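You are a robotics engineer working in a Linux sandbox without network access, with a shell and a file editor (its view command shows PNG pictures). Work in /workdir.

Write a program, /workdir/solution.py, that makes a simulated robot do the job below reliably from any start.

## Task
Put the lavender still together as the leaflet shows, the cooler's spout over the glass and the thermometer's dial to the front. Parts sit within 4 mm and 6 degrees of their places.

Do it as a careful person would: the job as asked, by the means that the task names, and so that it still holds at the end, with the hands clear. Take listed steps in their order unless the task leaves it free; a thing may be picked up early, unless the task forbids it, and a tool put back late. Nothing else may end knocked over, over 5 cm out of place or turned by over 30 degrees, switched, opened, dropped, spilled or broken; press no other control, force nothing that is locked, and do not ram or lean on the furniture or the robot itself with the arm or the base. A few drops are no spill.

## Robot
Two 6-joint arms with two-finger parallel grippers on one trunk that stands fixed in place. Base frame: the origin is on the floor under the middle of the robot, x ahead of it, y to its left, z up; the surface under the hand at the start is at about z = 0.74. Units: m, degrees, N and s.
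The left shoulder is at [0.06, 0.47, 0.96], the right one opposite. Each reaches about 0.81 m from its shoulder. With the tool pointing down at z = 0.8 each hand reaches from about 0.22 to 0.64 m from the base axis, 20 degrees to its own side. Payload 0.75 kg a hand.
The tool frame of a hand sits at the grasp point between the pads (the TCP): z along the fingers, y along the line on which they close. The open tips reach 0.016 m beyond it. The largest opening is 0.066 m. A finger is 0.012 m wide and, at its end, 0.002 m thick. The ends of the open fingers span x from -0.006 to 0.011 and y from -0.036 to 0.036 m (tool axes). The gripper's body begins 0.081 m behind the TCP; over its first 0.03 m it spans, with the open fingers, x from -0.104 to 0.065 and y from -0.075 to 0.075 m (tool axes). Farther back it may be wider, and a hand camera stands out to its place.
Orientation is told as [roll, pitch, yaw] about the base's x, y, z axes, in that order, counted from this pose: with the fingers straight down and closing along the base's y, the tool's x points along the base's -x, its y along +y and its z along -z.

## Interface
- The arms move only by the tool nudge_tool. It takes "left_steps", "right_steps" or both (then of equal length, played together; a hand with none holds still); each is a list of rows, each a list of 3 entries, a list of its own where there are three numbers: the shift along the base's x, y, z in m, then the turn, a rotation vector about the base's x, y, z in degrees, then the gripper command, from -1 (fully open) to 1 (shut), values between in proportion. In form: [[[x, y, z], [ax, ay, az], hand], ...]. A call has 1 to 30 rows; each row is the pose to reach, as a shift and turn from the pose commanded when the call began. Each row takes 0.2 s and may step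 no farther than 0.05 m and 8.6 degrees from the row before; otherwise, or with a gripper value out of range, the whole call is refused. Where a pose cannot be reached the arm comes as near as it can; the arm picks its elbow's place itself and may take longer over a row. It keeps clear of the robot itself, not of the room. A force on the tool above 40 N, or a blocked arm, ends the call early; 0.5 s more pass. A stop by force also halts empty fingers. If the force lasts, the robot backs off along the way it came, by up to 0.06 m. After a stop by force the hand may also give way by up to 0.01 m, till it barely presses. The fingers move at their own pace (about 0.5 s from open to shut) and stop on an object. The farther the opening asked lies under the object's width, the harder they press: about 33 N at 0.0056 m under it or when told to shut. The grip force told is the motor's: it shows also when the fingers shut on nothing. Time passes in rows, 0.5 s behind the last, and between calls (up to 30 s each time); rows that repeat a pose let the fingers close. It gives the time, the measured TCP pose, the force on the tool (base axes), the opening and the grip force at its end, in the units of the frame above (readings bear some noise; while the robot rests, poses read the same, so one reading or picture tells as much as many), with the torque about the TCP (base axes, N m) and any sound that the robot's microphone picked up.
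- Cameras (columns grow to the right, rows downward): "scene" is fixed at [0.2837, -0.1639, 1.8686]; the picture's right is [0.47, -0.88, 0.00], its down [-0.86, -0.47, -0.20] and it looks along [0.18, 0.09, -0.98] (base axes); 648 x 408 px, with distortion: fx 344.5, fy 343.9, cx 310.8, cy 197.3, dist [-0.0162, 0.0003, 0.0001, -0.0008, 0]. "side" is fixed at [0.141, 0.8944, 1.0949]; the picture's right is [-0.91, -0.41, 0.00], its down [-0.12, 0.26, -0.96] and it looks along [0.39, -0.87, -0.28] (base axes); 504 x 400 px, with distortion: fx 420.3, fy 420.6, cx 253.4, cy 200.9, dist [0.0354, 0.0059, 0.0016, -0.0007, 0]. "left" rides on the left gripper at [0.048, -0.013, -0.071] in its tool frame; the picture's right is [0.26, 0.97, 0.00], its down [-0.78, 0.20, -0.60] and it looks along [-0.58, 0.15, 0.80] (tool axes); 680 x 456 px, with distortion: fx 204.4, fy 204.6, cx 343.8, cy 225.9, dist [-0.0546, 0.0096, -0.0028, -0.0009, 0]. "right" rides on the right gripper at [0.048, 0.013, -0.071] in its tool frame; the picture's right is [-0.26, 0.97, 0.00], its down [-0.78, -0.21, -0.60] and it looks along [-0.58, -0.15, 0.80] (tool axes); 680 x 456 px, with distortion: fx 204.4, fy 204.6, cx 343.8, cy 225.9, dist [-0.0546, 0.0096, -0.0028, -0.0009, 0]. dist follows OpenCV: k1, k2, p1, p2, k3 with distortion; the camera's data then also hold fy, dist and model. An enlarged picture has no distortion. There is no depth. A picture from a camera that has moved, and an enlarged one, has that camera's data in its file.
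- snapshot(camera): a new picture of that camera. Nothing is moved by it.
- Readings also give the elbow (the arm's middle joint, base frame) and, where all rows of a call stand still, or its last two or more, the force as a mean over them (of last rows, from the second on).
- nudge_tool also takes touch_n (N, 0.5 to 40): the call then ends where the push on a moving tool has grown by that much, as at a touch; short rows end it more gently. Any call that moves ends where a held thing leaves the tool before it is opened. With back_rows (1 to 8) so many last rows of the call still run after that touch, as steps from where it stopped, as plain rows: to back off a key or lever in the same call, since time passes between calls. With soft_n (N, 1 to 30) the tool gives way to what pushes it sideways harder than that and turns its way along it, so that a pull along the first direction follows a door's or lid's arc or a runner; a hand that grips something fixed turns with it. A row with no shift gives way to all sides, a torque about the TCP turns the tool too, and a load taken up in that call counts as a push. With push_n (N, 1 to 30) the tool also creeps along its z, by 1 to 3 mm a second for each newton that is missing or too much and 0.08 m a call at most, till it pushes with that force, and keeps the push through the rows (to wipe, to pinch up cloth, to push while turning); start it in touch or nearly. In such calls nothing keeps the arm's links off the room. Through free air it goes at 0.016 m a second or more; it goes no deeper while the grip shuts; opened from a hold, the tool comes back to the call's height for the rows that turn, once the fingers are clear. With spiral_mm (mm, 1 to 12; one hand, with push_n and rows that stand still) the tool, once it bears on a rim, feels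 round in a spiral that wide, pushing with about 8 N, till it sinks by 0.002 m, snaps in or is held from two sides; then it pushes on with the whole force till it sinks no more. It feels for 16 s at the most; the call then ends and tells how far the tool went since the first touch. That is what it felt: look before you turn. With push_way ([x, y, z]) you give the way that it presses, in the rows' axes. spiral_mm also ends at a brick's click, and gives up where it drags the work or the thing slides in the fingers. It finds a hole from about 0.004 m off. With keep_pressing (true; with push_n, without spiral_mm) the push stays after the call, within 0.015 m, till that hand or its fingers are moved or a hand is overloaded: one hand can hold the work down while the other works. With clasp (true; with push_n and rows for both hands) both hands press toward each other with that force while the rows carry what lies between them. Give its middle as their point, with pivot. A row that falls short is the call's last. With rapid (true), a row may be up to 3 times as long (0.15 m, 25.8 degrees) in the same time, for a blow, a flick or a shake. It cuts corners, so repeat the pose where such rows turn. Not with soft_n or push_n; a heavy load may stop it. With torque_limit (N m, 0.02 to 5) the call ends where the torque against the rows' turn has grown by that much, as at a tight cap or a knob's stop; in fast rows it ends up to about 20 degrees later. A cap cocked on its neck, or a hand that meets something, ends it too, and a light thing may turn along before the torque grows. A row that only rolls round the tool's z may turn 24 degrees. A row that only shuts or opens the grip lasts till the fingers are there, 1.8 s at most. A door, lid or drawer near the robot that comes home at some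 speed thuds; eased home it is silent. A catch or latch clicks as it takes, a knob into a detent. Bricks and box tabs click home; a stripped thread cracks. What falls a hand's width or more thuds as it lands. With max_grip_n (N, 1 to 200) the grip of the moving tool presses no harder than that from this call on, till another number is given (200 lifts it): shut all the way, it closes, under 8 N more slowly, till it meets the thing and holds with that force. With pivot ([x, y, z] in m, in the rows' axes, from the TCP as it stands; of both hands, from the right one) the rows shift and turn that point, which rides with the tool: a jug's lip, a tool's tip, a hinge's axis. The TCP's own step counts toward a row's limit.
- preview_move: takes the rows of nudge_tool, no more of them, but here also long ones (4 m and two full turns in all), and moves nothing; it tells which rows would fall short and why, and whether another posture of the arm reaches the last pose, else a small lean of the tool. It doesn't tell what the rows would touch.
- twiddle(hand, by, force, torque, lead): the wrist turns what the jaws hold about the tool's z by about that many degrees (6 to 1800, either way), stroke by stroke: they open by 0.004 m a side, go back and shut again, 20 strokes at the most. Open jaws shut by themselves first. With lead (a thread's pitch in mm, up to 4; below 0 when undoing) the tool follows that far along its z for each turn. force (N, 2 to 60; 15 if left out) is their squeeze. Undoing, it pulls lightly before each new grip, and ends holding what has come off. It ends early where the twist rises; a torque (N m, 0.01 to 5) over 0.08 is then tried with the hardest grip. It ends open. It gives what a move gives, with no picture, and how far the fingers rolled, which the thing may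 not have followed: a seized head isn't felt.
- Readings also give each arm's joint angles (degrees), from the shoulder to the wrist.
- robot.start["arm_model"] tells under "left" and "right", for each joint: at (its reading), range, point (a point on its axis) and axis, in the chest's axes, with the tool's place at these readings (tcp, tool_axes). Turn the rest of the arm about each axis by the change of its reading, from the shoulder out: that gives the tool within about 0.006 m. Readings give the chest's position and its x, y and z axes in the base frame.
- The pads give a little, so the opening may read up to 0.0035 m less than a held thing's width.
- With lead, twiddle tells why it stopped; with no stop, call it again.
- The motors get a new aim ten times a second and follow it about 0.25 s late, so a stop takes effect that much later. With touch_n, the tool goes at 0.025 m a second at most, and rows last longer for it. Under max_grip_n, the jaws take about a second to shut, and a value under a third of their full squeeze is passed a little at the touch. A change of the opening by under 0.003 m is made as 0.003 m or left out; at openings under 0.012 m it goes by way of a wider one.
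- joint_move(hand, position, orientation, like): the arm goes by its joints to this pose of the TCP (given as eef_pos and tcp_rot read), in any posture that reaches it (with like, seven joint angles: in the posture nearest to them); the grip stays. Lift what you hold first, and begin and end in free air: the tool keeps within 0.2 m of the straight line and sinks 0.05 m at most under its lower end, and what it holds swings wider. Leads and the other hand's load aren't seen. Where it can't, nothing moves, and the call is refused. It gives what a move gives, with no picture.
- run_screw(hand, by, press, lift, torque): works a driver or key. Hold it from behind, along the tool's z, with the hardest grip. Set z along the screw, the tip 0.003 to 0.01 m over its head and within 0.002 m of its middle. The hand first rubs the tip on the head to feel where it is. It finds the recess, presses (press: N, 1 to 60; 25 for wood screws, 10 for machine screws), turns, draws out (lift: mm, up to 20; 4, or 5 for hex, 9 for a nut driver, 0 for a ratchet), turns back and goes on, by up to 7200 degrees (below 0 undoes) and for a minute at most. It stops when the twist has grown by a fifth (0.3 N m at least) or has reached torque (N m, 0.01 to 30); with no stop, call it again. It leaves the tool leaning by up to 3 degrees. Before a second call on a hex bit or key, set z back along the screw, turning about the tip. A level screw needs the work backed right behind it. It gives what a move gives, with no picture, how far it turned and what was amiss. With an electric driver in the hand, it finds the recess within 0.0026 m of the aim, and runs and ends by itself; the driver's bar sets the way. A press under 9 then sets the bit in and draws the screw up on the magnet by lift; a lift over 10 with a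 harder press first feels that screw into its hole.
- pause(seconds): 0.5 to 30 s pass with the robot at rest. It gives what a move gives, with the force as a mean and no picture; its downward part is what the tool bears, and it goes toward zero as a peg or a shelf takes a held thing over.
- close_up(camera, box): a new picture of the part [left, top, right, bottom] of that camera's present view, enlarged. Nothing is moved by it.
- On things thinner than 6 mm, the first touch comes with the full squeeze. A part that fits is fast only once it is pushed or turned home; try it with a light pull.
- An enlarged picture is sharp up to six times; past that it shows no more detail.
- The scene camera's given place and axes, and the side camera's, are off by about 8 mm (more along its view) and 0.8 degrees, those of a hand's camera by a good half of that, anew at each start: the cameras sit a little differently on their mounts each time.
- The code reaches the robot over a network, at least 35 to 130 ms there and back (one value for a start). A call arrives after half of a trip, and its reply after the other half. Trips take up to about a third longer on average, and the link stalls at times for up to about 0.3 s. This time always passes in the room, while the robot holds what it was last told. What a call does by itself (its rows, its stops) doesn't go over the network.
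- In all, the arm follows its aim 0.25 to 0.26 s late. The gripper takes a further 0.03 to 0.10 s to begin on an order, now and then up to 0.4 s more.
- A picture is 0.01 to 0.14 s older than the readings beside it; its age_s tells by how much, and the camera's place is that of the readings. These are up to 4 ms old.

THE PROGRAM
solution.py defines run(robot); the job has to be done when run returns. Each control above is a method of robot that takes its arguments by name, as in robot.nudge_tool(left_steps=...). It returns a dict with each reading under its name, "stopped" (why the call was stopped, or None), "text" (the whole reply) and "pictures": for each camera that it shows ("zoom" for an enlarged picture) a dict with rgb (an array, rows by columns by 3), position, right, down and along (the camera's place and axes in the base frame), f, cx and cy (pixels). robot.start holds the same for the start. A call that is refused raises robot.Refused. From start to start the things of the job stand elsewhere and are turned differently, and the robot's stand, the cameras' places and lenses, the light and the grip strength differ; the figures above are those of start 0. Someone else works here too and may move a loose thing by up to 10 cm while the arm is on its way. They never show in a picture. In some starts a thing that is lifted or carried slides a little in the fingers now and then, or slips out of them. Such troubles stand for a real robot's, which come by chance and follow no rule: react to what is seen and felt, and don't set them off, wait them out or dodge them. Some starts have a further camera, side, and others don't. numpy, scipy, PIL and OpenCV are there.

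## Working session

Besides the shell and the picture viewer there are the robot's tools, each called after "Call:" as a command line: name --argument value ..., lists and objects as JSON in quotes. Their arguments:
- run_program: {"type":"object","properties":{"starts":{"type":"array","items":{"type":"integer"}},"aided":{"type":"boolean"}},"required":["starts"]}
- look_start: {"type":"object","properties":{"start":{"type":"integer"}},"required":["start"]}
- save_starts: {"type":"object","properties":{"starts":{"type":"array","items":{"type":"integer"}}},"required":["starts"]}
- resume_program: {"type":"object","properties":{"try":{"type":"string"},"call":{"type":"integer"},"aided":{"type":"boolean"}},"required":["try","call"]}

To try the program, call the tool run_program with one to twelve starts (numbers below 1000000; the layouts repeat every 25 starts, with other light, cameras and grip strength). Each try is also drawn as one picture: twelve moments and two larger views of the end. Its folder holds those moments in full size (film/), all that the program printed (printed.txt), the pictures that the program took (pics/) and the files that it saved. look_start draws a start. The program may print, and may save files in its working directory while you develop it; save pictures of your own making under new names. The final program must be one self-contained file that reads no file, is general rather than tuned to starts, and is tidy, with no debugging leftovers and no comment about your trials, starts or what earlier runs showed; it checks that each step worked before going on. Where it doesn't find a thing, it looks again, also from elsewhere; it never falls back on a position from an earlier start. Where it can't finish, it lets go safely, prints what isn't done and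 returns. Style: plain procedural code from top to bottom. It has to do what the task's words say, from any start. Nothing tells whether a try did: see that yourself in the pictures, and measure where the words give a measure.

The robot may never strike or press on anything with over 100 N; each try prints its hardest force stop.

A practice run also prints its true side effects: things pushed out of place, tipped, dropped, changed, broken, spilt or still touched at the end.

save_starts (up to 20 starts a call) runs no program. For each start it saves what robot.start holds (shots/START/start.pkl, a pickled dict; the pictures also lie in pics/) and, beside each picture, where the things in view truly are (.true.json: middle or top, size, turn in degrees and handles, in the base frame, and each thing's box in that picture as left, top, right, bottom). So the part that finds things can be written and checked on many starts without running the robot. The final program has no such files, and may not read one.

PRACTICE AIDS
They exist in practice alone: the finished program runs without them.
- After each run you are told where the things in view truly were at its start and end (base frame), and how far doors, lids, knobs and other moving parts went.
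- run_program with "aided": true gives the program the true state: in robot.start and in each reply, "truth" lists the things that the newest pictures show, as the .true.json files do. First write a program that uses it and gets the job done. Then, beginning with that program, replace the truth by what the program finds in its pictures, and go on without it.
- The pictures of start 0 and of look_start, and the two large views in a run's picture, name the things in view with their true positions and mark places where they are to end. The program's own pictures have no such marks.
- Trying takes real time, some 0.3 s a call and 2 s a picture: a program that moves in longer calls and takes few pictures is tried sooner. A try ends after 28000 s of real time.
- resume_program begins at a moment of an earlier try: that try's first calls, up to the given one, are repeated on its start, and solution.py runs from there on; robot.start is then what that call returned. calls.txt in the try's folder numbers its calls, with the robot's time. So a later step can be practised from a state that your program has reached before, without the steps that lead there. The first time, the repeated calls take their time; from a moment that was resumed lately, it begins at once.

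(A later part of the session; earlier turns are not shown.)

```bash
cd /workdir; cat src/80_handle.py src/85_job.py src/90_run.py
```

```text
# ---------------------------------------------------------------- taking and placing

# Each part in the leaflet's order: what it stands on, where on that (mm), and the lifts (mm) from which it goes in
# and at which it is clear of all.
STEPS = {
    "burner": ("board", (18, 85, 16), 10, 25),
    "glass": ("board", (-44, -85, 16), 10, 25),
    "stove": ("board", (18, 85, 16), 10, 58),
    "pedestal": ("board", (18, -85, 16), 10, 25),
    "pot": ("stove", (0, 0, 50), 12, 28),
    "bucket": ("pedestal", (0, 0, 69), 11, 28),
    "column": ("pot", (0, 0, 80), 12, 28),
    "coil": ("bucket", (0, 0, 10), 10, 90),
    "sieve": ("column", (0, 0, 9), 45, 58),
    "dome": ("column", (0, 0, 42), 12, 42),
    "pipe": ("dome", (0, 0, -14.6), 15, 30),
    "dial": ("pipe", (0, 0, 93.6), 24, 38),
}
WEIGHTS = {"burner": 0.9, "glass": 0.6, "stove": 0.6, "pedestal": 0.6, "pot": 1.6, "bucket": 1.1, "column": 0.6,
           "coil": 1.0, "sieve": 0.4, "dome": 0.8, "pipe": 0.6, "dial": 0.3, "rest": 1.4}
BACK = 0.05
ASIDES = [(0, 0), (0, 0), (1.5, 0), (-0.75, 1.3), (-0.75, -1.3)]
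SHOVED, SLID, SETTLED = spread((6, 6, 0), (0, 0, 5)), spread((5, 1, 5), (3, 8, 3)), spread(2.5, 3)


def seat_of(job, name):
    """Where a part belongs, going by where the part under it stands."""
    support, place, entry, clear = STEPS[name]
    belief = job["belief"]
    pose = frame(apply(pose_of(belief, support), np.array(place) * MM), pose_of(belief, "board")[:3, :3])
    if name == "pipe":
        head, tail = apply(pose_of(belief, "dome"), (0, 0, 0.0857)), apply(pose_of(belief, "coil"), (0, 0, 0.105))
        axes = about("z", np.arctan2(tail[0] - head[0], head[1] - tail[1]))
        pose = frame((*(head + tail)[:2] / 2, pose[2, 3]), axes) @ frame((0, 0.085, 0))
    return Stop(pose, support, entry, clear)


def feet_of(name):
    """The points of a part that have to find their seat."""
    return np.array({"pipe": [(0, 0, 92), (0, -170, 18)], "dial": [(0, 0, 20)]}.get(name, [(0, 0, 0)])) * MM


def is_seated(job, name):
    error = inverse(seat_of(job, name).pose) @ pose_of(job["belief"], name)
    marks = np.r_[feet_of(name), [np.array(GRIPS[name][0].centre) * MM]]
    miss = apply(error, marks) - marks
    yaw = 0 if name in ROUND + ("coil",) else wrap(yaw_of(error), 2 * np.pi / ALIKE_TURNS.get(name, 1))
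    return np.linalg.norm(miss[:, :2], axis=1).max() < 0.0035 and np.abs(miss[:, 2]).max() < 0.003 \
        and error[2, 2] > np.cos(4.5 * DEG) and abs(yaw) < 4.5 * DEG


def tool_of(job, hand):
    return pose_of(job["belief"], hand + " tool")


def look_at(job, hand, name, slack):
    """Finds a part again with the hand's camera; the other hand's camera helps with the slender ones."""
    for wider in (1, 2.5):
        fits = look(job, hand, name, wider * slack)[1]
        if fit_of(fits, with_load(job["belief"], name)) > POOR_FIT + 0.05:
            break
    else:
        if not job["held"][hand]:
            forget(job, name)
        raise Mishap(f"the {name} is not where it should be")
    if name in ("sieve", "dial") and np.linalg.norm((pose_of(job["belief"], name) - seat_of(job, name).pose)[:2, 3]) < 0.03:
        look(job, HANDS[hand == "left"], name, slack / 3, surroundings(job["belief"], [name, STEPS[name][0]], 0.01))


def take(job, name, move):
    hand = move.hand
    park(job, HANDS[hand == "left"])
    job["opening"][hand] = move.grip.opening * MM
    tool = move.start.pose @ move.grasp
    travel(job, hand, joints_to_reach(job["belief"], hand, shifted(tool, way_out(tool) * BACK)))
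    for back in (0.028, 0, 0):
        look_at(job, hand, name, SHOVED if name not in job["touched"] else np.maximum(SHOVED, SETTLED))
        if np.abs(pose_of(job["belief"], name) - move.start.pose)[:3].max() > 0.15:
            return False
        tool = pose_of(job["belief"], name) @ move.grasp
        goal = shifted(tool, way_out(tool) * back)
        if np.linalg.norm(goal[:3, 3] - tool_of(job, hand)[:3, 3]) > 0.006:
            glide(job, hand, goal)
        settle(job, hand, goal, [PAD], 0.002 if back else 0.001, 0.004 if back else 0.0013)
    job["touched"].add(name)
    set_opening(job, hand, 0)
    if not -min(0.005, 0.7 * move.grip.width * MM) < job["belief"]["width"][hand] - move.grip.width * MM < 0.004:
        raise Mishap(f"the fingers did not close on the {name}")
    job["on rest"] = [other for other in job["on rest"] if other != name]
    belief = fastened(job["belief"], name, hand + " tool")
    job["belief"] = loosened(belief, name, spread(1, 1.5), tool_of(job, hand) @ frame(PAD))
    job["held"][hand], job["load"][hand] = name, WEIGHTS[name]
    job["move"], job["grip width"] = move, belief["width"][hand]
    glide(job, hand, shifted(tool_of(job, hand), UP * move.start.clear * MM))
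    look_at(job, hand, name, SLID)
    return True


def tool_for(job, name, stop, lift):
    """The tool's pose that holds the part this many millimetres over its stop, as things are now believed to stand."""
    pose = stop.pose
    if stop.support:
        seat = seat_of(job, name).pose
        pose = seat @ frame(axes=about("z", np.round(yaw_of(inverse(seat) @ pose) / (10 * DEG)) * 10 * DEG))
    return shifted(pose, np.r_[stop.aside, lift] * MM) @ inverse(job["belief"]["value"][name])


def bring_to(job, hand, name, stop, lift, sideways, upright):
    feet, goal = apply(job["belief"]["value"][name], feet_of(name)), tool_for(job, name, stop, lift)
    aside, above = miss_of(job, hand, goal, feet)
    if max(aside, abs(above)) > 0.005:
        glide(job, hand, goal)
    settle(job, hand, goal, feet, sideways, upright)


def lower(job, hand, name, stop):
    """Lowers the held part from just over its stop; tells whether it went all the way down."""
    feet = apply(job["belief"]["value"][name], feet_of(name))
    for lift in np.linspace(stop.entry, -1.5, 2 + stop.entry // 20)[1:]:
        glide(job, hand, tool_for(job, name, stop, lift), 0.004)
        if miss_of(job, hand, tool_for(job, name, stop, lift), feet)[1] > 0.007:
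            break
    else:
        settle(job, hand, tool_for(job, name, stop, -1), feet, 0.003, 0.002, 2)
    look(job, hand, name, SLID)
    feet = apply(job["belief"]["value"][name], feet_of(name))
    return miss_of(job, hand, tool_for(job, name, stop, 0), feet)[1] < 0.0025


def let_go(job, hand, opening):
    name = job["held"][hand]
    if name:
        job["belief"] = loosened(fastened(job["belief"], name, None), name, spread(0.7, (0.7, 0.7, 3)))
    job["held"][hand], job["load"][hand] = None, 0
    set_opening(job, hand, opening)
    job["trim"][hand] = np.zeros(6)
    glide(job, hand, shifted(tool_of(job, hand), way_out(tool_of(job, hand)) * BACK))


def put(job, name, move, stop):
    hand = move.hand
    travel(job, hand, joints_to_reach(job["belief"], hand, tool_for(job, name, stop, stop.clear + 5)))
    for aside in ASIDES:
        stop = stop._replace(aside=aside)
        look_at(job, hand, name, SLID)
        bring_to(job, hand, name, stop, stop.clear, 0.002, 0.004)
        for _ in range(2):
            look_at(job, hand, name, SLID)
            bring_to(job, hand, name, stop, stop.entry, 0.0008 if stop.support else 0.003, 0.002)
        if lower(job, hand, name, stop):
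            let_go(job, hand, move.grip.opening * MM)
            look_at(job, hand, name, SETTLED)
            return
        job["trim"][hand] = np.zeros(6)
        glide(job, hand, shifted(tool_of(job, hand), UP * stop.clear * MM))
        if stop.support:
            job["belief"] = loosened(job["belief"], stop.support, spread((1, 1, 0.3), 0.2))
    raise Mishap(f"the {name} does not go down")


def set_down(job, hand):
    """Lowers the held part, wherever it is, till it stands on something, and lets go of it."""
    name, start = job["held"][hand], tool_of(job, hand)
    for depth in np.arange(0.008, start[2, 3] - TABLE, 0.008):
        glide(job, hand, shifted(start, -UP * depth))
        if tool_of(job, hand)[2, 3] > start[2, 3] - depth + 0.006:
            break
    let_go(job, hand, job["move"].grip.opening * MM)
    forget(job, name)


# ---------------------------------------------------------------- the job

STAGE = frame((-0.165, -0.06, 0))
COMFORTABLE = 2.5
MOST_MOVES, MOST_MISHAPS = 45, 12
RESTING_AREAS = [(np.arange(0.4, 0.61, 0.04), side * np.arange(0.24, 0.45, 0.04)) for side in (-1, 1)] \
    + [(np.arange(0.31, 0.36, 0.02), np.arange(-0.1, 0.11, 0.04))]


def on_table(name, pose):
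    return Stop(pose, None, 8, 14 if name == "rest" else 35)


def standing(job, name):
    """The stop at which a part is now."""
    pose = pose_of(job["belief"], name)
    stop = on_table(name, pose)
    if name in STEPS and STEPS[name][0] in job["done"] + ["board"] \
            and np.linalg.norm((pose - seat_of(job, name).pose)[:2, 3]) < 0.03:
        return stop._replace(clear=max(stop.clear, STEPS[name][3]))
    return stop


def best_move(job, name, goal):
    """The best move of a thing to a stop for which there is a clear way, or None."""
    belief = job["belief"]
    for move in moves_between(job, name, standing(job, name), goal)[:15]:
        ends = [joints_to_reach(belief, move.hand, shifted(stop.pose, UP * stop.clear * MM) @ move.grasp)
                for stop in (move.start, move.goal)]
        if best_way(job, move.hand, *ends, name, move.grasp) is not None:
            return move
    return None


def resting_places(job, name):
    """Stops at which a part may be put down to be taken anew: free parts of the table, or the seat with a wrong turn."""
    room, seat = room_without(job, name), seat_of(job, name)
    yaws = frame(axes=about("z", np.arange(0, 360, 40) * DEG))
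    attitudes = [] if name in ("pipe", "dial") else [frame()] if name in ROUND else list(yaws)
    if not is_upright(job["belief"], name):
        attitudes += [yaw @ attitude for attitude in resting_attitudes(name) for yaw in yaws
                      if attitude[2, 2] > -0.9 and (name != "dial" or abs(attitude[2, 0]) > 0.9)]
    stops = [seat._replace(pose=seat.pose @ yaw) for yaw in yaws[1:] if name == "dial"]
    for area in RESTING_AREAS:
        spots = np.array([(x, y, TABLE) for x, y in product(*area)])
        free = room[0].query(spots + UP * 0.02)[0].clip(0, 0.12) - 0.1 * np.linalg.norm(spots - spots.mean(0), axis=1)
        poses = [shifted(attitude, spots[free.argmax()]) for attitude in attitudes]
        stops += [on_table(name, pose) for pose in poses if room[0].query(apply(pose, CLOUDS[name][::5]))[0].min() > 0.015]
    return stops


def next_move(job, name):
    """A move to the part's seat, or else the first of the moves that get it there by way of the table."""
    direct = best_move(job, name, seat_of(job, name))
    if direct and direct.cost < COMFORTABLE:
        return direct
    stops = [standing(job, name)] + resting_places(job, name) + [seat_of(job, name)]
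    hops = np.full((len(stops), len(stops)), np.inf)
    for _, _, _, alike, costs in grasp_costs(job, name, stops):
        costs = costs.reshape(len(stops), alike, -1).min(1)
        hops = np.minimum(hops, [0.8 + (row + costs).min(1) for row in costs])
    hops[0, -1] = 0.8 + direct.cost if direct else np.inf
    hops[:, 1:-1] += [5 * (stop.pose[2, 2] < 0.9) for stop in stops[1:-1]]
    to_go = np.r_[np.full(len(stops) - 1, np.inf), 0]
    for _ in range(3):
        to_go[1:] = np.minimum(to_go, (hops + to_go).min(1))[1:]
    total = hops[0] + to_go
    moves = (best_move(job, name, stops[k]) for k in np.argsort(total)[:6] if np.isfinite(total[k]))
    return next((move for move in moves if move), None)


def carry_out(job, name, move):
    if move is None:
        raise Mishap(f"there is no way to move the {name}")
    if take(job, name, move):
        put(job, name, move, move.goal)


def rest_is_at(job, pose):
    return np.abs(pose_of(job["belief"], "rest") - pose)[:3, 3].max() < 0.02


def advance(job, name):
    """Makes the next move that brings a part nearer to its seat."""
    stage = pose_of(job["belief"], "board") @ STAGE
    if name == "dial" and name in job["on rest"] and not rest_is_at(job, stage):
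        move = best_move(job, "rest", on_table("rest", stage))
        if move:
            job["rest's place"] = move.start.pose if "rest" not in job["touched"] else job["rest's place"]
            return carry_out(job, "rest", move)
    if name == "coil" and is_upright(job["belief"], name) and pose_of(job["belief"], name)[2, 3] < TABLE + 0.03:
        read_coil(job)
    if not is_seated(job, name):
        carry_out(job, name, next_move(job, name))
    if is_seated(job, name):
        job["done"].append(name)


def free_hands(job):
    """After a mishap, puts back what a hand holds and takes both hands out of the way."""
    for hand in HANDS:
        if job["held"][hand]:
            try:
                put(job, job["held"][hand], job["move"], job["move"].start)
            except Mishap:
                if job["held"][hand]:
                    set_down(job, hand)
        elif not is_parked(job, hand):
            let_go(job, hand, max(job["opening"][hand], min(job["belief"]["width"][hand] + 0.02, FULL_OPENING)))
        park(job, hand)


def work_left(job):
    """The parts that are not yet seated, and the pipe rest while it is out of its place."""
    astray = "rest" in job["touched"] and ("rest" in missing(job) or not rest_is_at(job, job["rest's place"]))
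    return [name for name in STEPS if name not in job["done"]] + ["rest"] * astray


def work(job):
    """Goes on with the job from wherever it stands, till it is done or something goes wrong."""
    if not job["command"]:
        for hand in HANDS:
            jump(job, hand, parked_joints(hand))
        search_from_above(job)
        for hand in HANDS[::-1]:
            get_to_know(job, hand)
    free_hands(job)
    take_stock(job)
    while work_left(job) and job["moves"] < MOST_MOVES:
        name = work_left(job)[0]
        job["moves"] += 1
        if name == "rest":
            carry_out(job, name, best_move(job, name, on_table(name, job["rest's place"])))
        else:
            advance(job, name)
        take_stock(job)
    free_hands(job)


def run(robot):
    lenses = robot.start["pictures"]
    job = {"robot": robot, "lenses": lenses, "colours": {}, "belief": first_belief(lenses), "leaflet": 0.7,
           "command": {}, "trim": dict.fromkeys(HANDS, np.zeros(6)), "load": dict.fromkeys(HANDS, 0),
           "opening": dict.fromkeys(HANDS, FULL_OPENING), "held": dict.fromkeys(HANDS),
           "on rest": list(ON_REST), "touched": set(), "done": [], "moves": 0}
    take_in(job, robot.start)
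    for attempt in range(MOST_MISHAPS + 2):
        try:
            (work if attempt < MOST_MISHAPS else free_hands)(job)
            break
        except (Mishap, robot.Refused) as mishap:
            print("Mishap:", mishap)
    print("Not in place: " + ", ".join(work_left(job)) if work_left(job) else "The still is put together.")
```

```bash
cd /workdir; cat src/40_arm.py src/60_plan.py src/70_move.py
```

```text
# ---------------------------------------------------------------- the arms

HANDS = ("left", "right")
SHOULDER = {"left": np.array([0.06, 0.47, 0.96]), "right": np.array([0.06, -0.47, 0.96])}
COUNTING = {"left": np.array([-1, 1, 1, -1, 1, -1]), "right": np.ones(6)}
UPPER_ARM, FOREARM, WRIST = np.array([0.06, 0, 0.3]), 0.3, 0.1997
POINTING_DOWN = np.diag([-1.0, 1.0, -1.0])
LOWEST = np.array([-100, -60, 24, -170, 12, -170]) * DEG
HIGHEST = np.array([100, 70, 160, 170, 120, 170]) * DEG
SAG = np.array([0, 2.0, 1.3, 2.3, 1.3, 0]) * DEG
SAG_PER_NEWTON = np.array([0, 0.4, 0.3, 1.0, 1.0, 1.0]) * DEG
STICKING = np.array([0.14, 0.09, 0.42, 0.14, 0.2, 0.11]) * DEG
STICKING_WITH_LEVER = np.array([0, 1.25, 0, 0, 0, 0]) * DEG


def aimed(azimuth, tilt):
    """Axes of a tool that closes level and is raised by tilt from straight down toward azimuth."""
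    return about("z", azimuth) @ about("y", -tilt) @ POINTING_DOWN


def linkage(hand, joints):
    """The tool's pose, and each joint's axis and a point on it."""
    q1, q2, q3, q4, q5, q6 = np.moveaxis(joints, -1, 0)
    swing = about("z", q1)
    forearm = swing @ about("y", q2 + q3)
    rolled = forearm @ about("z", q4)
    tool = rolled @ about("y", q5) @ about("z", q6)
    elbow = SHOULDER[hand] + swing @ about("y", q2) @ UPPER_ARM
    wrist = elbow + FOREARM * forearm[..., 2]
    shoulder = np.broadcast_to(SHOULDER[hand], elbow.shape)
    axes = np.stack([swing[..., 2], swing[..., 1], swing[..., 1], forearm[..., 2], rolled[..., 1], tool[..., 2]], -2)
    points = np.stack([shoulder, shoulder, elbow, wrist, wrist, wrist], -2)
    return frame(wrist + WRIST * tool[..., 2], tool), axes, points


def joints_for(hand, pose):
    wrist = pose[..., :3, 3] - WRIST * pose[..., :3, 2] - SHOULDER[hand]
    span, upper = np.linalg.norm(wrist, axis=-1), np.linalg.norm(UPPER_ARM)
    q1 = np.arctan2(wrist[..., 1], wrist[..., 0])
    lean = np.arccos(wrist[..., 2] / span)
    q2 = lean - np.arccos(np.clip((upper ** 2 + span ** 2 - FOREARM ** 2) / (2 * upper * span), -1, 1))
    q2 = q2 - np.arctan2(UPPER_ARM[0], UPPER_ARM[2])
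    pitch = lean + np.arccos(np.clip((FOREARM ** 2 + span ** 2 - upper ** 2) / (2 * FOREARM * span), -1, 1))
    rest = about("y", -pitch) @ about("z", -q1) @ pose[..., :3, :3]
    return np.stack([q1, q2, pitch - q2, np.arctan2(rest[..., 1, 2], rest[..., 0, 2]),
                     np.arccos(np.clip(rest[..., 2, 2], -1, 1)), np.arctan2(rest[..., 2, 1], -rest[..., 2, 0])], -1)


def give_of(hand, joints, load):
    """How far each joint sags below its command, and how far friction lets it stay from there."""
    tool, axes, points = linkage(hand, joints)
    lever = (np.cross(tool[..., None, :3, 3] - points, (0, 0, -1)) * axes).sum(-1)
    return (SAG + load * SAG_PER_NEWTON) * lever, STICKING + STICKING_WITH_LEVER * np.abs(lever)


# Balls (x, y, z, radius in mm, tool axes) that fill the right gripper's body and one of its shut fingers.
BODY_BALLS = np.array([(x, y, -92, 16) for x in (-7, 7) for y in range(-62, 63, 31)]
                      + [(x, y, z, 24) for x in (-90, -55, -20, -2) for y in (-6, 6) for z in (-127,)]
                      + [(52, 13, -85, 17), (30, 8, -92, 11), (0, 0, -160, 35), (0, 0, -200, 38)], float)
FINGER_BALLS = np.array([(x, y, z, r) for xs, y, z, r in [
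    ((2.5, 7.5), 1.5, 13, 3), ((0, 8), 3, 5, 3.5), ((-3, 9), 5, -5, 5), ((-5, 11), 8, -17, 6.5),
    ((-8, 11), 12, -30, 8.5), ((-12, 17), 15, -46, 11), ((-6, 10), 16, -65, 12)] for x in xs], float)


def hand_balls(hand, width):
    """Balls in tool axes that fill a gripper, the fingers' first."""
    finger = FINGER_BALLS * MM + (0, width / 2, 0, 0)
    return np.r_[finger, finger * (1, -1, 1, 1), BODY_BALLS * MM * (1, 1 if hand == "right" else -1, 1, 1)]


def arm_balls(hand, joints):
    """Balls in the base frame that fill the upper arm and the forearm."""
    shoulder, elbow, wrist = (linkage(hand, joints)[2][..., k, None, :] for k in (0, 2, 3))
    parts = np.linspace(0, 1, 7)[:, None]
    centres = np.concatenate([shoulder + parts * (elbow - shoulder), elbow + parts * (wrist - elbow)], -2)
    radii = np.r_[np.full(7, 0.065), np.linspace(0.05, 0.035, 7)]
    return np.concatenate([centres, np.broadcast_to(radii[:, None], centres.shape[:-1] + (1,))], -1)


# ---------------------------------------------------------------- choosing grasps and ways

UP = np.array([0.0, 0.0, 1.0])
PAD = np.array([4, 0, 5]) * MM
GRIP_AXES = {"z": np.eye(3), "y": about("x", -np.pi / 2), "x": about("y", -np.pi / 2), "faces": about("z", np.pi / 2)}

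# Where a part is held: a point (mm) and the axis through it, how far from that the pads meet, the width between
# them and the opening to come with (mm), the least, best and most tilt of the tool from the axis (degrees), and
# how far short of the point the pads stay (mm).
Grip = namedtuple("Grip", "centre axis offset width opening tilts short", defaults=[0])
GRIPS = {
    "burner": [Grip((0, 0, 19), "z", 0, 49.6, 66, (0, 30, 70))],
    "glass": [Grip((0, 0, 35), "z", 0, 44, 64, (0, 30, 70))],
    "stove": [Grip((0, 0, 50), "z", 45.2, 3.6, 22, (-30, 10, 30))],
    "pedestal": [Grip((0, 0, 61), "z", 0, 56, 66, (0, 30, 70))],
    "pot": [Grip((0, 0, 81), "z", 0, 56, 66, (0, 30, 70))],
    "bucket": [Grip((0, 0, 73), "z", 42.7, 2.3, 22, (-30, 10, 30))],
    "column": [Grip((0, 0, 35), "z", 0, 55.6, 66, (0, 30, 70))],
    "coil": [Grip((0, 0, 96), "z", 0, 22, 42, (0, 30, 70))],
    "sieve": [Grip((0, 0, 53), "z", 0, 11.8, 32, (0, 40, 80))],
    "dome": [Grip((0, 0, 79), "z", 0, 22, 42, (0, 40, 70))],
    "pipe": [Grip((0, -72, 137.3), "y", 0, 11.8, 32, (40, 90, 140))],
    "dial": [Grip((0, 0, 60), "faces", 0, 12.4, 30, (0, 45, 90)), Grip((-1, 0, 60.8), "x", 0, 31.8, 46, (0, 30, 90))],
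    "rest": [Grip((0, 0, 84), "z", 0, 32, 52, (0, 35, 70))],
}
FALLEN_GRIPS = {
    "stove": [Grip((0, 0, 7), "z", 45.2, 3.6, 22, (150, 170, 210))],
    "pedestal": [Grip((0, 0, 9), "z", 0, 56, 66, (50, 130, 180))],
    "pot": [Grip((0, 0, 81), "z", 27.2, 1.5, 20, (-60, 0, 60))],
    "coil": [Grip((0, 0, 45), "z", 0, 53, 66, (20, 50, 130))],
    "sieve": [Grip((0, 0, 16), "z", 0, 47, 64, (20, 50, 180))],
    "pipe": [Grip((0, 0, 116), "z", 0, 17.8, 36, (20, 50, 90)), Grip((0, -170, 60), "z", 0, 11.8, 30, (20, 50, 90))],
    "dial": [Grip((-6.8, 0, 60.8), "x", 0, 31.8, 46, (0, 30, 70)), Grip((6.8, 0, 60.8), "x", 0, 31.8, 46, (110, 150, 180))],
}

# A pose at which a part is taken or left, what it stands on there, the lifts (mm) from which it goes in and at
# which it is clear of all, and how far beside it to aim (mm).
Stop = namedtuple("Stop", "pose support entry clear aside", defaults=[(0, 0)])
Move = namedtuple("Move", "cost hand grip grasp start goal")


def is_upright(belief, name):
    return pose_of(belief, name)[2, 2] > 0.9


def grips_for(belief, name):
    """A part that has fallen over may be taken from any side, and with the very tips of the fingers."""
    if is_upright(belief, name):
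        return GRIPS[name]
    grips = [grip if grip.offset or name == "pipe" else grip._replace(tilts=(20, 50, 180)) for grip in GRIPS[name][:1]]
    grips += FALLEN_GRIPS.get(name, [])
    return grips + [grip._replace(short=6.5) for grip in grips if grip.width < 25 and not grip.offset]


def grasps_of(grip):
    """Tool poses in a part's frame (azimuths x other choices) and what speaks against each."""
    least, best, most = grip.tilts
    tilts, flips = (grid.ravel() for grid in np.meshgrid(np.arange(least, most + 1, 5 + 5 * (most > 90)), (0, 180)))
    azimuths = np.arange(0, 360, 180 if grip.axis == "faces" else 10)
    axes = GRIP_AXES[grip.axis] @ aimed(azimuths[:, None] * DEG, tilts * DEG)
    pads = np.array(grip.centre) * MM + grip.offset * MM * axes[..., 1]
    axes = axes @ about("z", flips * DEG)
    return frame(pads - axes @ (PAD + UP * grip.short * MM), axes), ((tilts - best) / 45) ** 2 + 0.2 * grip.short


def way_out(tool):
    """The way in which open fingers leave a part: as nearly upward as their plane allows."""
    closing = tool[..., :3, 1]
    return unit(UP - closing * closing[..., 2:] - 0.3 * tool[..., :3, 2])


def shifted(pose, shift):
    return frame(shift) @ pose


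def balls_at(poses, balls):
    centres = apply(poses, balls[:, :3])
    return np.concatenate([centres, np.broadcast_to(balls[:, 3:], centres.shape[:-1] + (1,))], -1)


def with_load(belief, name):
    """A thing and what stands on it and goes with it."""
    return [other for other in things_in(belief) if name and name in (other, belief["parent"][other])]


def cloud_of(belief, names, axes=np.eye(4)):
    """The points of these things, in the given frame."""
    return np.concatenate([apply(inverse(axes) @ pose_of(belief, name), CLOUDS[name]) for name in names])


def room_without(job, name):
    """What there is to keep clear of."""
    belief = job["belief"]
    others = [other for other in things_in(belief) if other not in with_load(belief, name)]
    return cKDTree(cloud_of(belief, others) if others else np.zeros((1, 3)), 64), job["leaflet"]


def gaps(room, balls, floor=TABLE):
    """How far each ball is from the things, the table, the leaning leaflet and the robot's own stand."""
    tree, leaflet = room
    x, y, z, radius = np.moveaxis(balls, -1, 0)
    return np.min([tree.query(balls[..., :3], eps=0.1, distance_upper_bound=0.095)[0], z - floor,
                   np.max([leaflet + 0.3 * (z - TABLE) - x, 0.05 - y, z - TABLE - 0.35], 0),
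                   np.maximum(x - 0.2, z - 0.83),
                   np.maximum(np.hypot(x - 0.06, np.abs(y) - 0.47) - 0.1, z - 1.03)], 0) - radius


def strain(joints):
    """A cost that grows toward the ends of the joints' useful ranges."""
    margin = np.minimum(joints - LOWEST, HIGHEST - joints) / DEG
    cost = 2 * np.exp(-np.abs(margin) / 10).sum(-1) + 0.25 * (joints[..., 3] ** 2 + 0.5 * joints[..., 5] ** 2)
    stretch = np.clip((55 * DEG - joints[..., 2]) / (12 * DEG), 0, None) ** 2
    return np.where((margin > 0).all(-1), cost + stretch, np.inf)


def crowding(gap, least, enough):
    return np.where(gap > least, 4 * np.clip((enough - gap) / (enough - least), 0, 1) ** 2, np.inf)


def station_cost(job, hand, room, tools, opening, width, lift):
    """What speaks against working at these tool poses, coming by way_out and lifting straight up."""
    stations = np.stack([tools] + [shifted(tools, way_out(tools) * back) for back in (0.02, 0.045)]
                        + [shifted(tools, UP * lift)], -3)
    joints = joints_to_reach(job["belief"], hand, stations)
    cost = strain(joints).max(-1)
    cost[np.abs(joints - joints[..., :1, :]).max((-1, -2)) > 60 * DEG] = np.inf
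    balls = np.r_[hand_balls(hand, width)[:2 * len(FINGER_BALLS)], hand_balls(hand, opening)]
    cost[(tools[..., 2, :3] @ balls[:, :3].T + tools[..., 2, 3:] - balls[:, 3]).min(-1) < TABLE - 0.001] = np.inf
    open_to = np.isfinite(cost)
    balls = balls_at(stations[open_to], balls), arm_balls(hand, joints[open_to])[..., 9:, :]
    gap = gaps(room, np.concatenate(balls, -2)).min(-2)
    fingers = 4 * len(FINGER_BALLS)
    cost[open_to] += crowding(gap[:, :fingers].min(-1), -0.001, 0.012) + crowding(gap[:, fingers:].min(-1), 0.007, 0.03)
    return cost


def self_cost(cloud, grip, grasps):
    """What speaks against these grasps on account of the part's own shape."""
    balls, fingers = hand_balls("right", grip.opening * MM), 2 * len(FINGER_BALLS)
    balls = np.r_[balls, balls[fingers:] * (1, -1, 1, 1)]
    centres = apply(grasps.reshape(-1, 4, 4), balls[:, :3])
    gap = cKDTree(cloud).query(centres, distance_upper_bound=0.06)[0] - balls[:, 3]
    cost = crowding(gap[:, :fingers].min(1), 0.0005, 0.003) + crowding(gap[:, fingers:].min(1), 0.005, 0.015)
    return cost.reshape(grasps.shape[:2])


def grasp_costs(job, name, stops):
    """For each grip and hand: the grasps, and what speaks against each of them at each stop."""
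    belief, room = job["belief"], room_without(job, name)
    cloud = cloud_of(belief, with_load(belief, name), pose_of(belief, name))
    for grip in grips_for(belief, name):
        grasps, cost = grasps_of(grip)
        cost = (cost + self_cost(cloud, grip, grasps)) / 2
        alike = 1 if grip.axis != "z" else len(grasps) if name in ROUND else ALIKE_TURNS.get(name, 1)
        widths = grip.opening * MM, grip.width * MM
        for hand in HANDS:
            yield hand, grip, grasps, alike, np.array([
                cost + station_cost(job, hand, room, stop.pose @ grasps, *widths, stop.clear * MM + 0.01)
                for stop in stops])


def moves_between(job, name, start, goal):
    """The hands and grasps that take a part from start to goal, or to a pose that looks the same; the best first."""
    moves = []
    for hand, grip, grasps, alike, (taking, giving) in grasp_costs(job, name, (start, goal)):
        for steps in range(0, len(grasps), len(grasps) // alike):
            end = goal.pose @ frame(axes=about("z", 2 * np.pi * steps / len(grasps)))
            twist = np.linalg.norm(turn_of(end[:3, :3] @ start.pose[:3, :3].T))
            total = (taking + np.roll(giving, -steps, 0)).ravel() + 0.3 * twist ** 2
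            moves += [Move(total[k], hand, grip, grasps.reshape(-1, 4, 4)[k], start, goal._replace(pose=end))
                      for k in np.argsort(total)[:12] if np.isfinite(total[k])]
    return sorted(moves, key=lambda move: move.cost)


def joint_lines(belief, hand, start, end, detour, count=33):
    """Two ways between joint readings: one turns the tool evenly, the other the wrist's joints.

    The detour leads up, toward the shoulder and outward round it, and swings the tool aside.
    """
    parts = np.linspace(0, 1, count)[:, None]
    eased, bulge = 0.5 - 0.5 * np.cos(np.pi * parts), np.sin(np.pi * parts)
    tools = tool_at(belief, hand, np.array([start, end]))
    wrists = tools[:, :3, 3] - WRIST * tools[:, :3, 2] - SHOULDER[hand]
    ends = np.c_[wrists[:, 2], np.hypot(wrists[:, 0], wrists[:, 1]), np.arctan2(wrists[:, 1], wrists[:, 0]), (0, 0)]
    detour = np.multiply(detour, (1, -1, 2.5 if hand == "left" else -2.5, 10))
    height, radius, swing, aside = (ends[0] + eased * (ends[1] - ends[0]) + bulge * detour).T
    wrists = SHOULDER[hand] + np.c_[radius * np.cos(swing), radius * np.sin(swing), height]
    axes = about("z", aside) @ turn(eased * turn_of(tools[1, :3, :3] @ tools[0, :3, :3].T)) @ tools[0, :3, :3]
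    even = joints_to_reach(belief, hand, frame(wrists + WRIST * axes[..., 2], axes))
    even[0], even[-1] = start, end
    return even, np.c_[even[:, :3], start[3:] + eased * (end[3:] - start[3:])]


def best_way(job, hand, start, end, name=None, grasp=None):
    """Joint readings along a clear way between these two, with the named thing held by this grasp; or None."""
    belief, room, balls = job["belief"], room_without(job, name), hand_balls(hand, job["opening"][hand])
    if name:
        points = cloud_of(belief, with_load(belief, name), pose_of(belief, name) @ grasp)
        points = points[np.unique(np.floor(points / 0.014), axis=0, return_index=True)[1]]
        balls = np.r_[balls, np.c_[points, np.full(len(points), 0.004)]]
    detours = product((0,), np.arange(0, 0.26, 0.05), (0, 0.05, 0.1, 0.15), (0, -0.03, 0.03, -0.06, 0.06)) \
        if name == "rest" else product((0, 0.03, 0.06, 0.1, 0.15, 0.2, 0.27), (0, 0.05, 0.11, 0.16, 0.21), (0, 0.07, 0.14), (0,))
    best, best_cost = None, np.inf
    for length, detour in sorted((np.abs(detour).sum(), detour) for detour in detours):
        for joints in joint_lines(belief, hand, start, end, detour) if 4 * length < best_cost else ():
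            beyond = np.maximum(LOWEST - joints, joints - HIGHEST).max(-1)
            steps, tools = np.abs(np.diff(joints, axis=0)), tool_at(belief, hand, joints)
            ups = (tools @ inverse(grasp))[:, 2, :3] if name else np.zeros((2, 3))
            tipping = np.linalg.norm(ups - ups[0], axis=1).max()
            cost = 4 * length + 0.2 * steps.sum() + 8 * tipping
            if beyond.max() > max(beyond[0], beyond[-1], 0) + 0.01 or steps.max() > 20 * DEG or cost >= best_cost:
                continue
            moving = np.concatenate([balls_at(tools, balls), arm_balls(hand, joints)[:, 7:]], 1)
            gap, height = gaps(room, moving, 0).min(1), (moving[..., 2] - moving[..., 3]).min(1) - TABLE
            away = [np.linalg.norm(tools[:, :3, 3] - tools[k, :3, 3], axis=1) for k in (0, -1)]
            wanted = np.minimum(0.045, np.minimum(gap[0] + 0.35 * away[0], gap[-1] + 0.35 * away[1]))
            cost += 150 * (wanted - gap).max()
            clear = (gap > np.minimum(0.012, wanted - 0.004)) & (height > min(height[0], height[-1], 0.04) - 0.004)
            if clear.all() and cost < best_cost:
                best, best_cost = joints, cost
    return best


# ---------------------------------------------------------------- moving the arms

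FULL_OPENING = 0.066


class Mishap(Exception):
    """A step did not go as planned."""


def take_in(job, reply):
    for hand in HANDS:
        axes = Rotation.from_euler("xyz", reply[hand + "_tcp_rot"], degrees=True).as_matrix() @ POINTING_DOWN
        joints = joints_for(hand, frame(reply[hand + "_eef_pos"], axes))
        job["belief"] = after_move(job["belief"], hand, joints, reply[hand + "_width"])


def resting_command(job, hand, joints):
    """The command under which the soft joints rest at these readings, and the friction's reach around it."""
    sag, band = give_of(hand, joints, job["load"][hand])
    return joints - sag + job["trim"][hand], band


def jump(job, hand, joints):
    """Goes by the robot's own joint move, which also sets the pose that later rows count from."""
    job["command"][hand] = resting_command(job, hand, joints)[0]
    tool = linkage(hand, job["command"][hand])[0]
    angles = Rotation.from_matrix(tool[:3, :3] @ POINTING_DOWN).as_euler("xyz", degrees=True)
    take_in(job, job["robot"].joint_move(hand=hand, position=tool[:3, 3].tolist(), orientation=angles.tolist(),
                                         like=np.insert(COUNTING[hand] * joints / DEG, 2, 0).tolist()))


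def stride(hand, joints):
    """The length of each step between joint values, a turn counting as the way of a point 0.3 m out."""
    tools = linkage(hand, joints)[0]
    turns = turn_of(tools[1:, :3, :3] @ tools[:-1, :3, :3].transpose(0, 2, 1))
    return np.maximum(np.linalg.norm(np.diff(tools[:, :3, 3], axis=0), axis=1), 0.3 * np.linalg.norm(turns, axis=1))


def forget(job, name):
    """Gives up the place of a thing, so that it will be searched for."""
    job["belief"] = without(job["belief"], *with_load(job["belief"], name))
    job["on rest"] = [other for other in job["on rest"] if other != name]


def check_hold(job, hand, stopped):
    """Makes sure that what the hand took is still between its fingers."""
    name, width = job["held"][hand], job["belief"]["width"][hand]
    if name and ("left the tool" in stopped or width < max(0.4 * job["grip width"], job["grip width"] - 0.005)):
        job["held"][hand], job["load"][hand] = None, 0
        forget(job, name)
        raise Mishap(f"the {name} slipped out of the fingers")


def play(job, hand, commands, **options):
    """Sends joint commands as rows, with more rows between where a step would be too long."""
    commands = np.r_[[job["command"][hand]], commands]
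    rows = np.concatenate([np.linspace(commands[k], commands[k + 1], 2 + int(length / 0.04))[1:]
                           for k, length in enumerate(stride(hand, commands))])
    grip = 1 - 2 * job["opening"][hand] / FULL_OPENING
    for batch in np.array_split(rows, -(-len(rows) // 30)):
        start = linkage(hand, job["command"][hand])[0]
        steps = [[(tool[:3, 3] - start[:3, 3]).tolist(), (turn_of(tool[:3, :3] @ start[:3, :3].T) / DEG).tolist(), grip]
                 for tool in linkage(hand, batch)[0]]
        reply = job["robot"].nudge_tool(**{hand + "_steps": steps}, **options)
        job["command"][hand] = batch[-1]
        take_in(job, reply)
        short = "out of reach" in reply["text"] or np.abs(job["belief"]["joints"][hand] - batch[-1]).max() > 7 * DEG
        stopped = reply["stopped"] or "short of its aim" * bool(short)
        if stopped:
            jump(job, hand, job["belief"]["joints"][hand])
        check_hold(job, hand, stopped)
        if stopped:
            raise Mishap(f"the {hand} arm was {stopped}")


def follow(job, hand, way, pace):
    """Goes along joint readings, easing in and out, and leads each joint by its friction."""
    lengths = np.r_[0, np.cumsum(stride(hand, way) + 1e-9)]
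    marks = lengths[-1] * (0.5 - 0.5 * np.cos(np.linspace(0, np.pi, 3 + int(1.57 * lengths[-1] / pace))))
    joints = np.stack([np.interp(marks, lengths, column) for column in way.T], 1)
    heading = np.tanh((joints - joints[np.maximum(np.arange(len(joints)) - 3, 0)]) / (0.15 * DEG))
    resting, band = resting_command(job, hand, joints)
    leading = resting + 0.95 * band * heading
    play(job, hand, np.r_[leading[1:], leading[-1:], leading[-1:], resting[-1:]])


def glide(job, hand, goal, pace=0.008):
    """Moves the tool along a straight line."""
    start, parts = pose_of(job["belief"], hand + " tool"), np.linspace(0, 1, 9)[:, None]
    axes = turn(parts * turn_of(goal[:3, :3] @ start[:3, :3].T)) @ start[:3, :3]
    way = joints_to_reach(job["belief"], hand, frame(start[:3, 3] + parts * (goal[:3, 3] - start[:3, 3]), axes))
    if (np.maximum(LOWEST - way, way - HIGHEST) > 8 * DEG).any() or np.abs(np.diff(way, axis=0)).max() > 30 * DEG:
        raise Mishap(f"the {hand} arm cannot go straight there")
    follow(job, hand, way, pace)


def travel(job, hand, joints):
    """Goes by a clear way to these joint readings."""
    belief, name = job["belief"], job["held"][hand]
    way = best_way(job, hand, belief["joints"][hand], joints, name, inverse(belief["value"][name]) if name else None)
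    if way is None:
        raise Mishap(f"the {hand} arm has no clear way")
    follow(job, hand, way, 0.028 if name else 0.038)


def miss_of(job, hand, goal, points):
    """How far these points of the tool are from where they should be: sideways, and too high."""
    miss = apply(pose_of(job["belief"], hand + " tool"), points) - apply(goal, points)
    return np.linalg.norm(miss[:, :2], axis=1).max(), miss[np.abs(miss[:, 2]).argmax(), 2]


def settle(job, hand, goal, points, sideways, upright, tries=6):
    """Coaxes the sticking joints till these points of the tool are in place; tells whether they are."""
    for attempt in range(tries + 1):
        aside, above = miss_of(job, hand, goal, points)
        there = aside < sideways * (1 + 0.1 * attempt) and abs(above) < upright * (1 + 0.1 * attempt)
        if there or attempt == tries:
            return there
        target = joints_to_reach(job["belief"], hand, goal)
        error = target - job["belief"]["joints"][hand]
        job["trim"][hand] = np.clip(job["trim"][hand] + 0.3 * error, -1.5 * DEG, 1.5 * DEG)
        resting, band = resting_command(job, hand, target)
        push = resting + np.clip(4.5 * error, -0.85 * band, 0.85 * band)
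        play(job, hand, [push, push, resting])


def set_opening(job, hand, opening, **options):
    job["opening"][hand] = opening
    play(job, hand, [job["command"][hand]] * 5, **options)


def parked_joints(hand):
    """Over the robot's own stand, out of the scene camera's view of the table, with an eye on the board."""
    inward = -1 if hand == "left" else 1
    return joints_for(hand, frame(SHOULDER[hand] + (0.11, 0.26 * inward, 0.1), aimed(35 * DEG * inward, 48 * DEG)))


def is_parked(job, hand):
    return np.abs(job["belief"]["joints"][hand] - parked_joints(hand)).max() < 5 * DEG


def park(job, hand):
    if not is_parked(job, hand):
        travel(job, hand, parked_joints(hand))
        if job["opening"][hand] < FULL_OPENING:
            set_opening(job, hand, FULL_OPENING)
```

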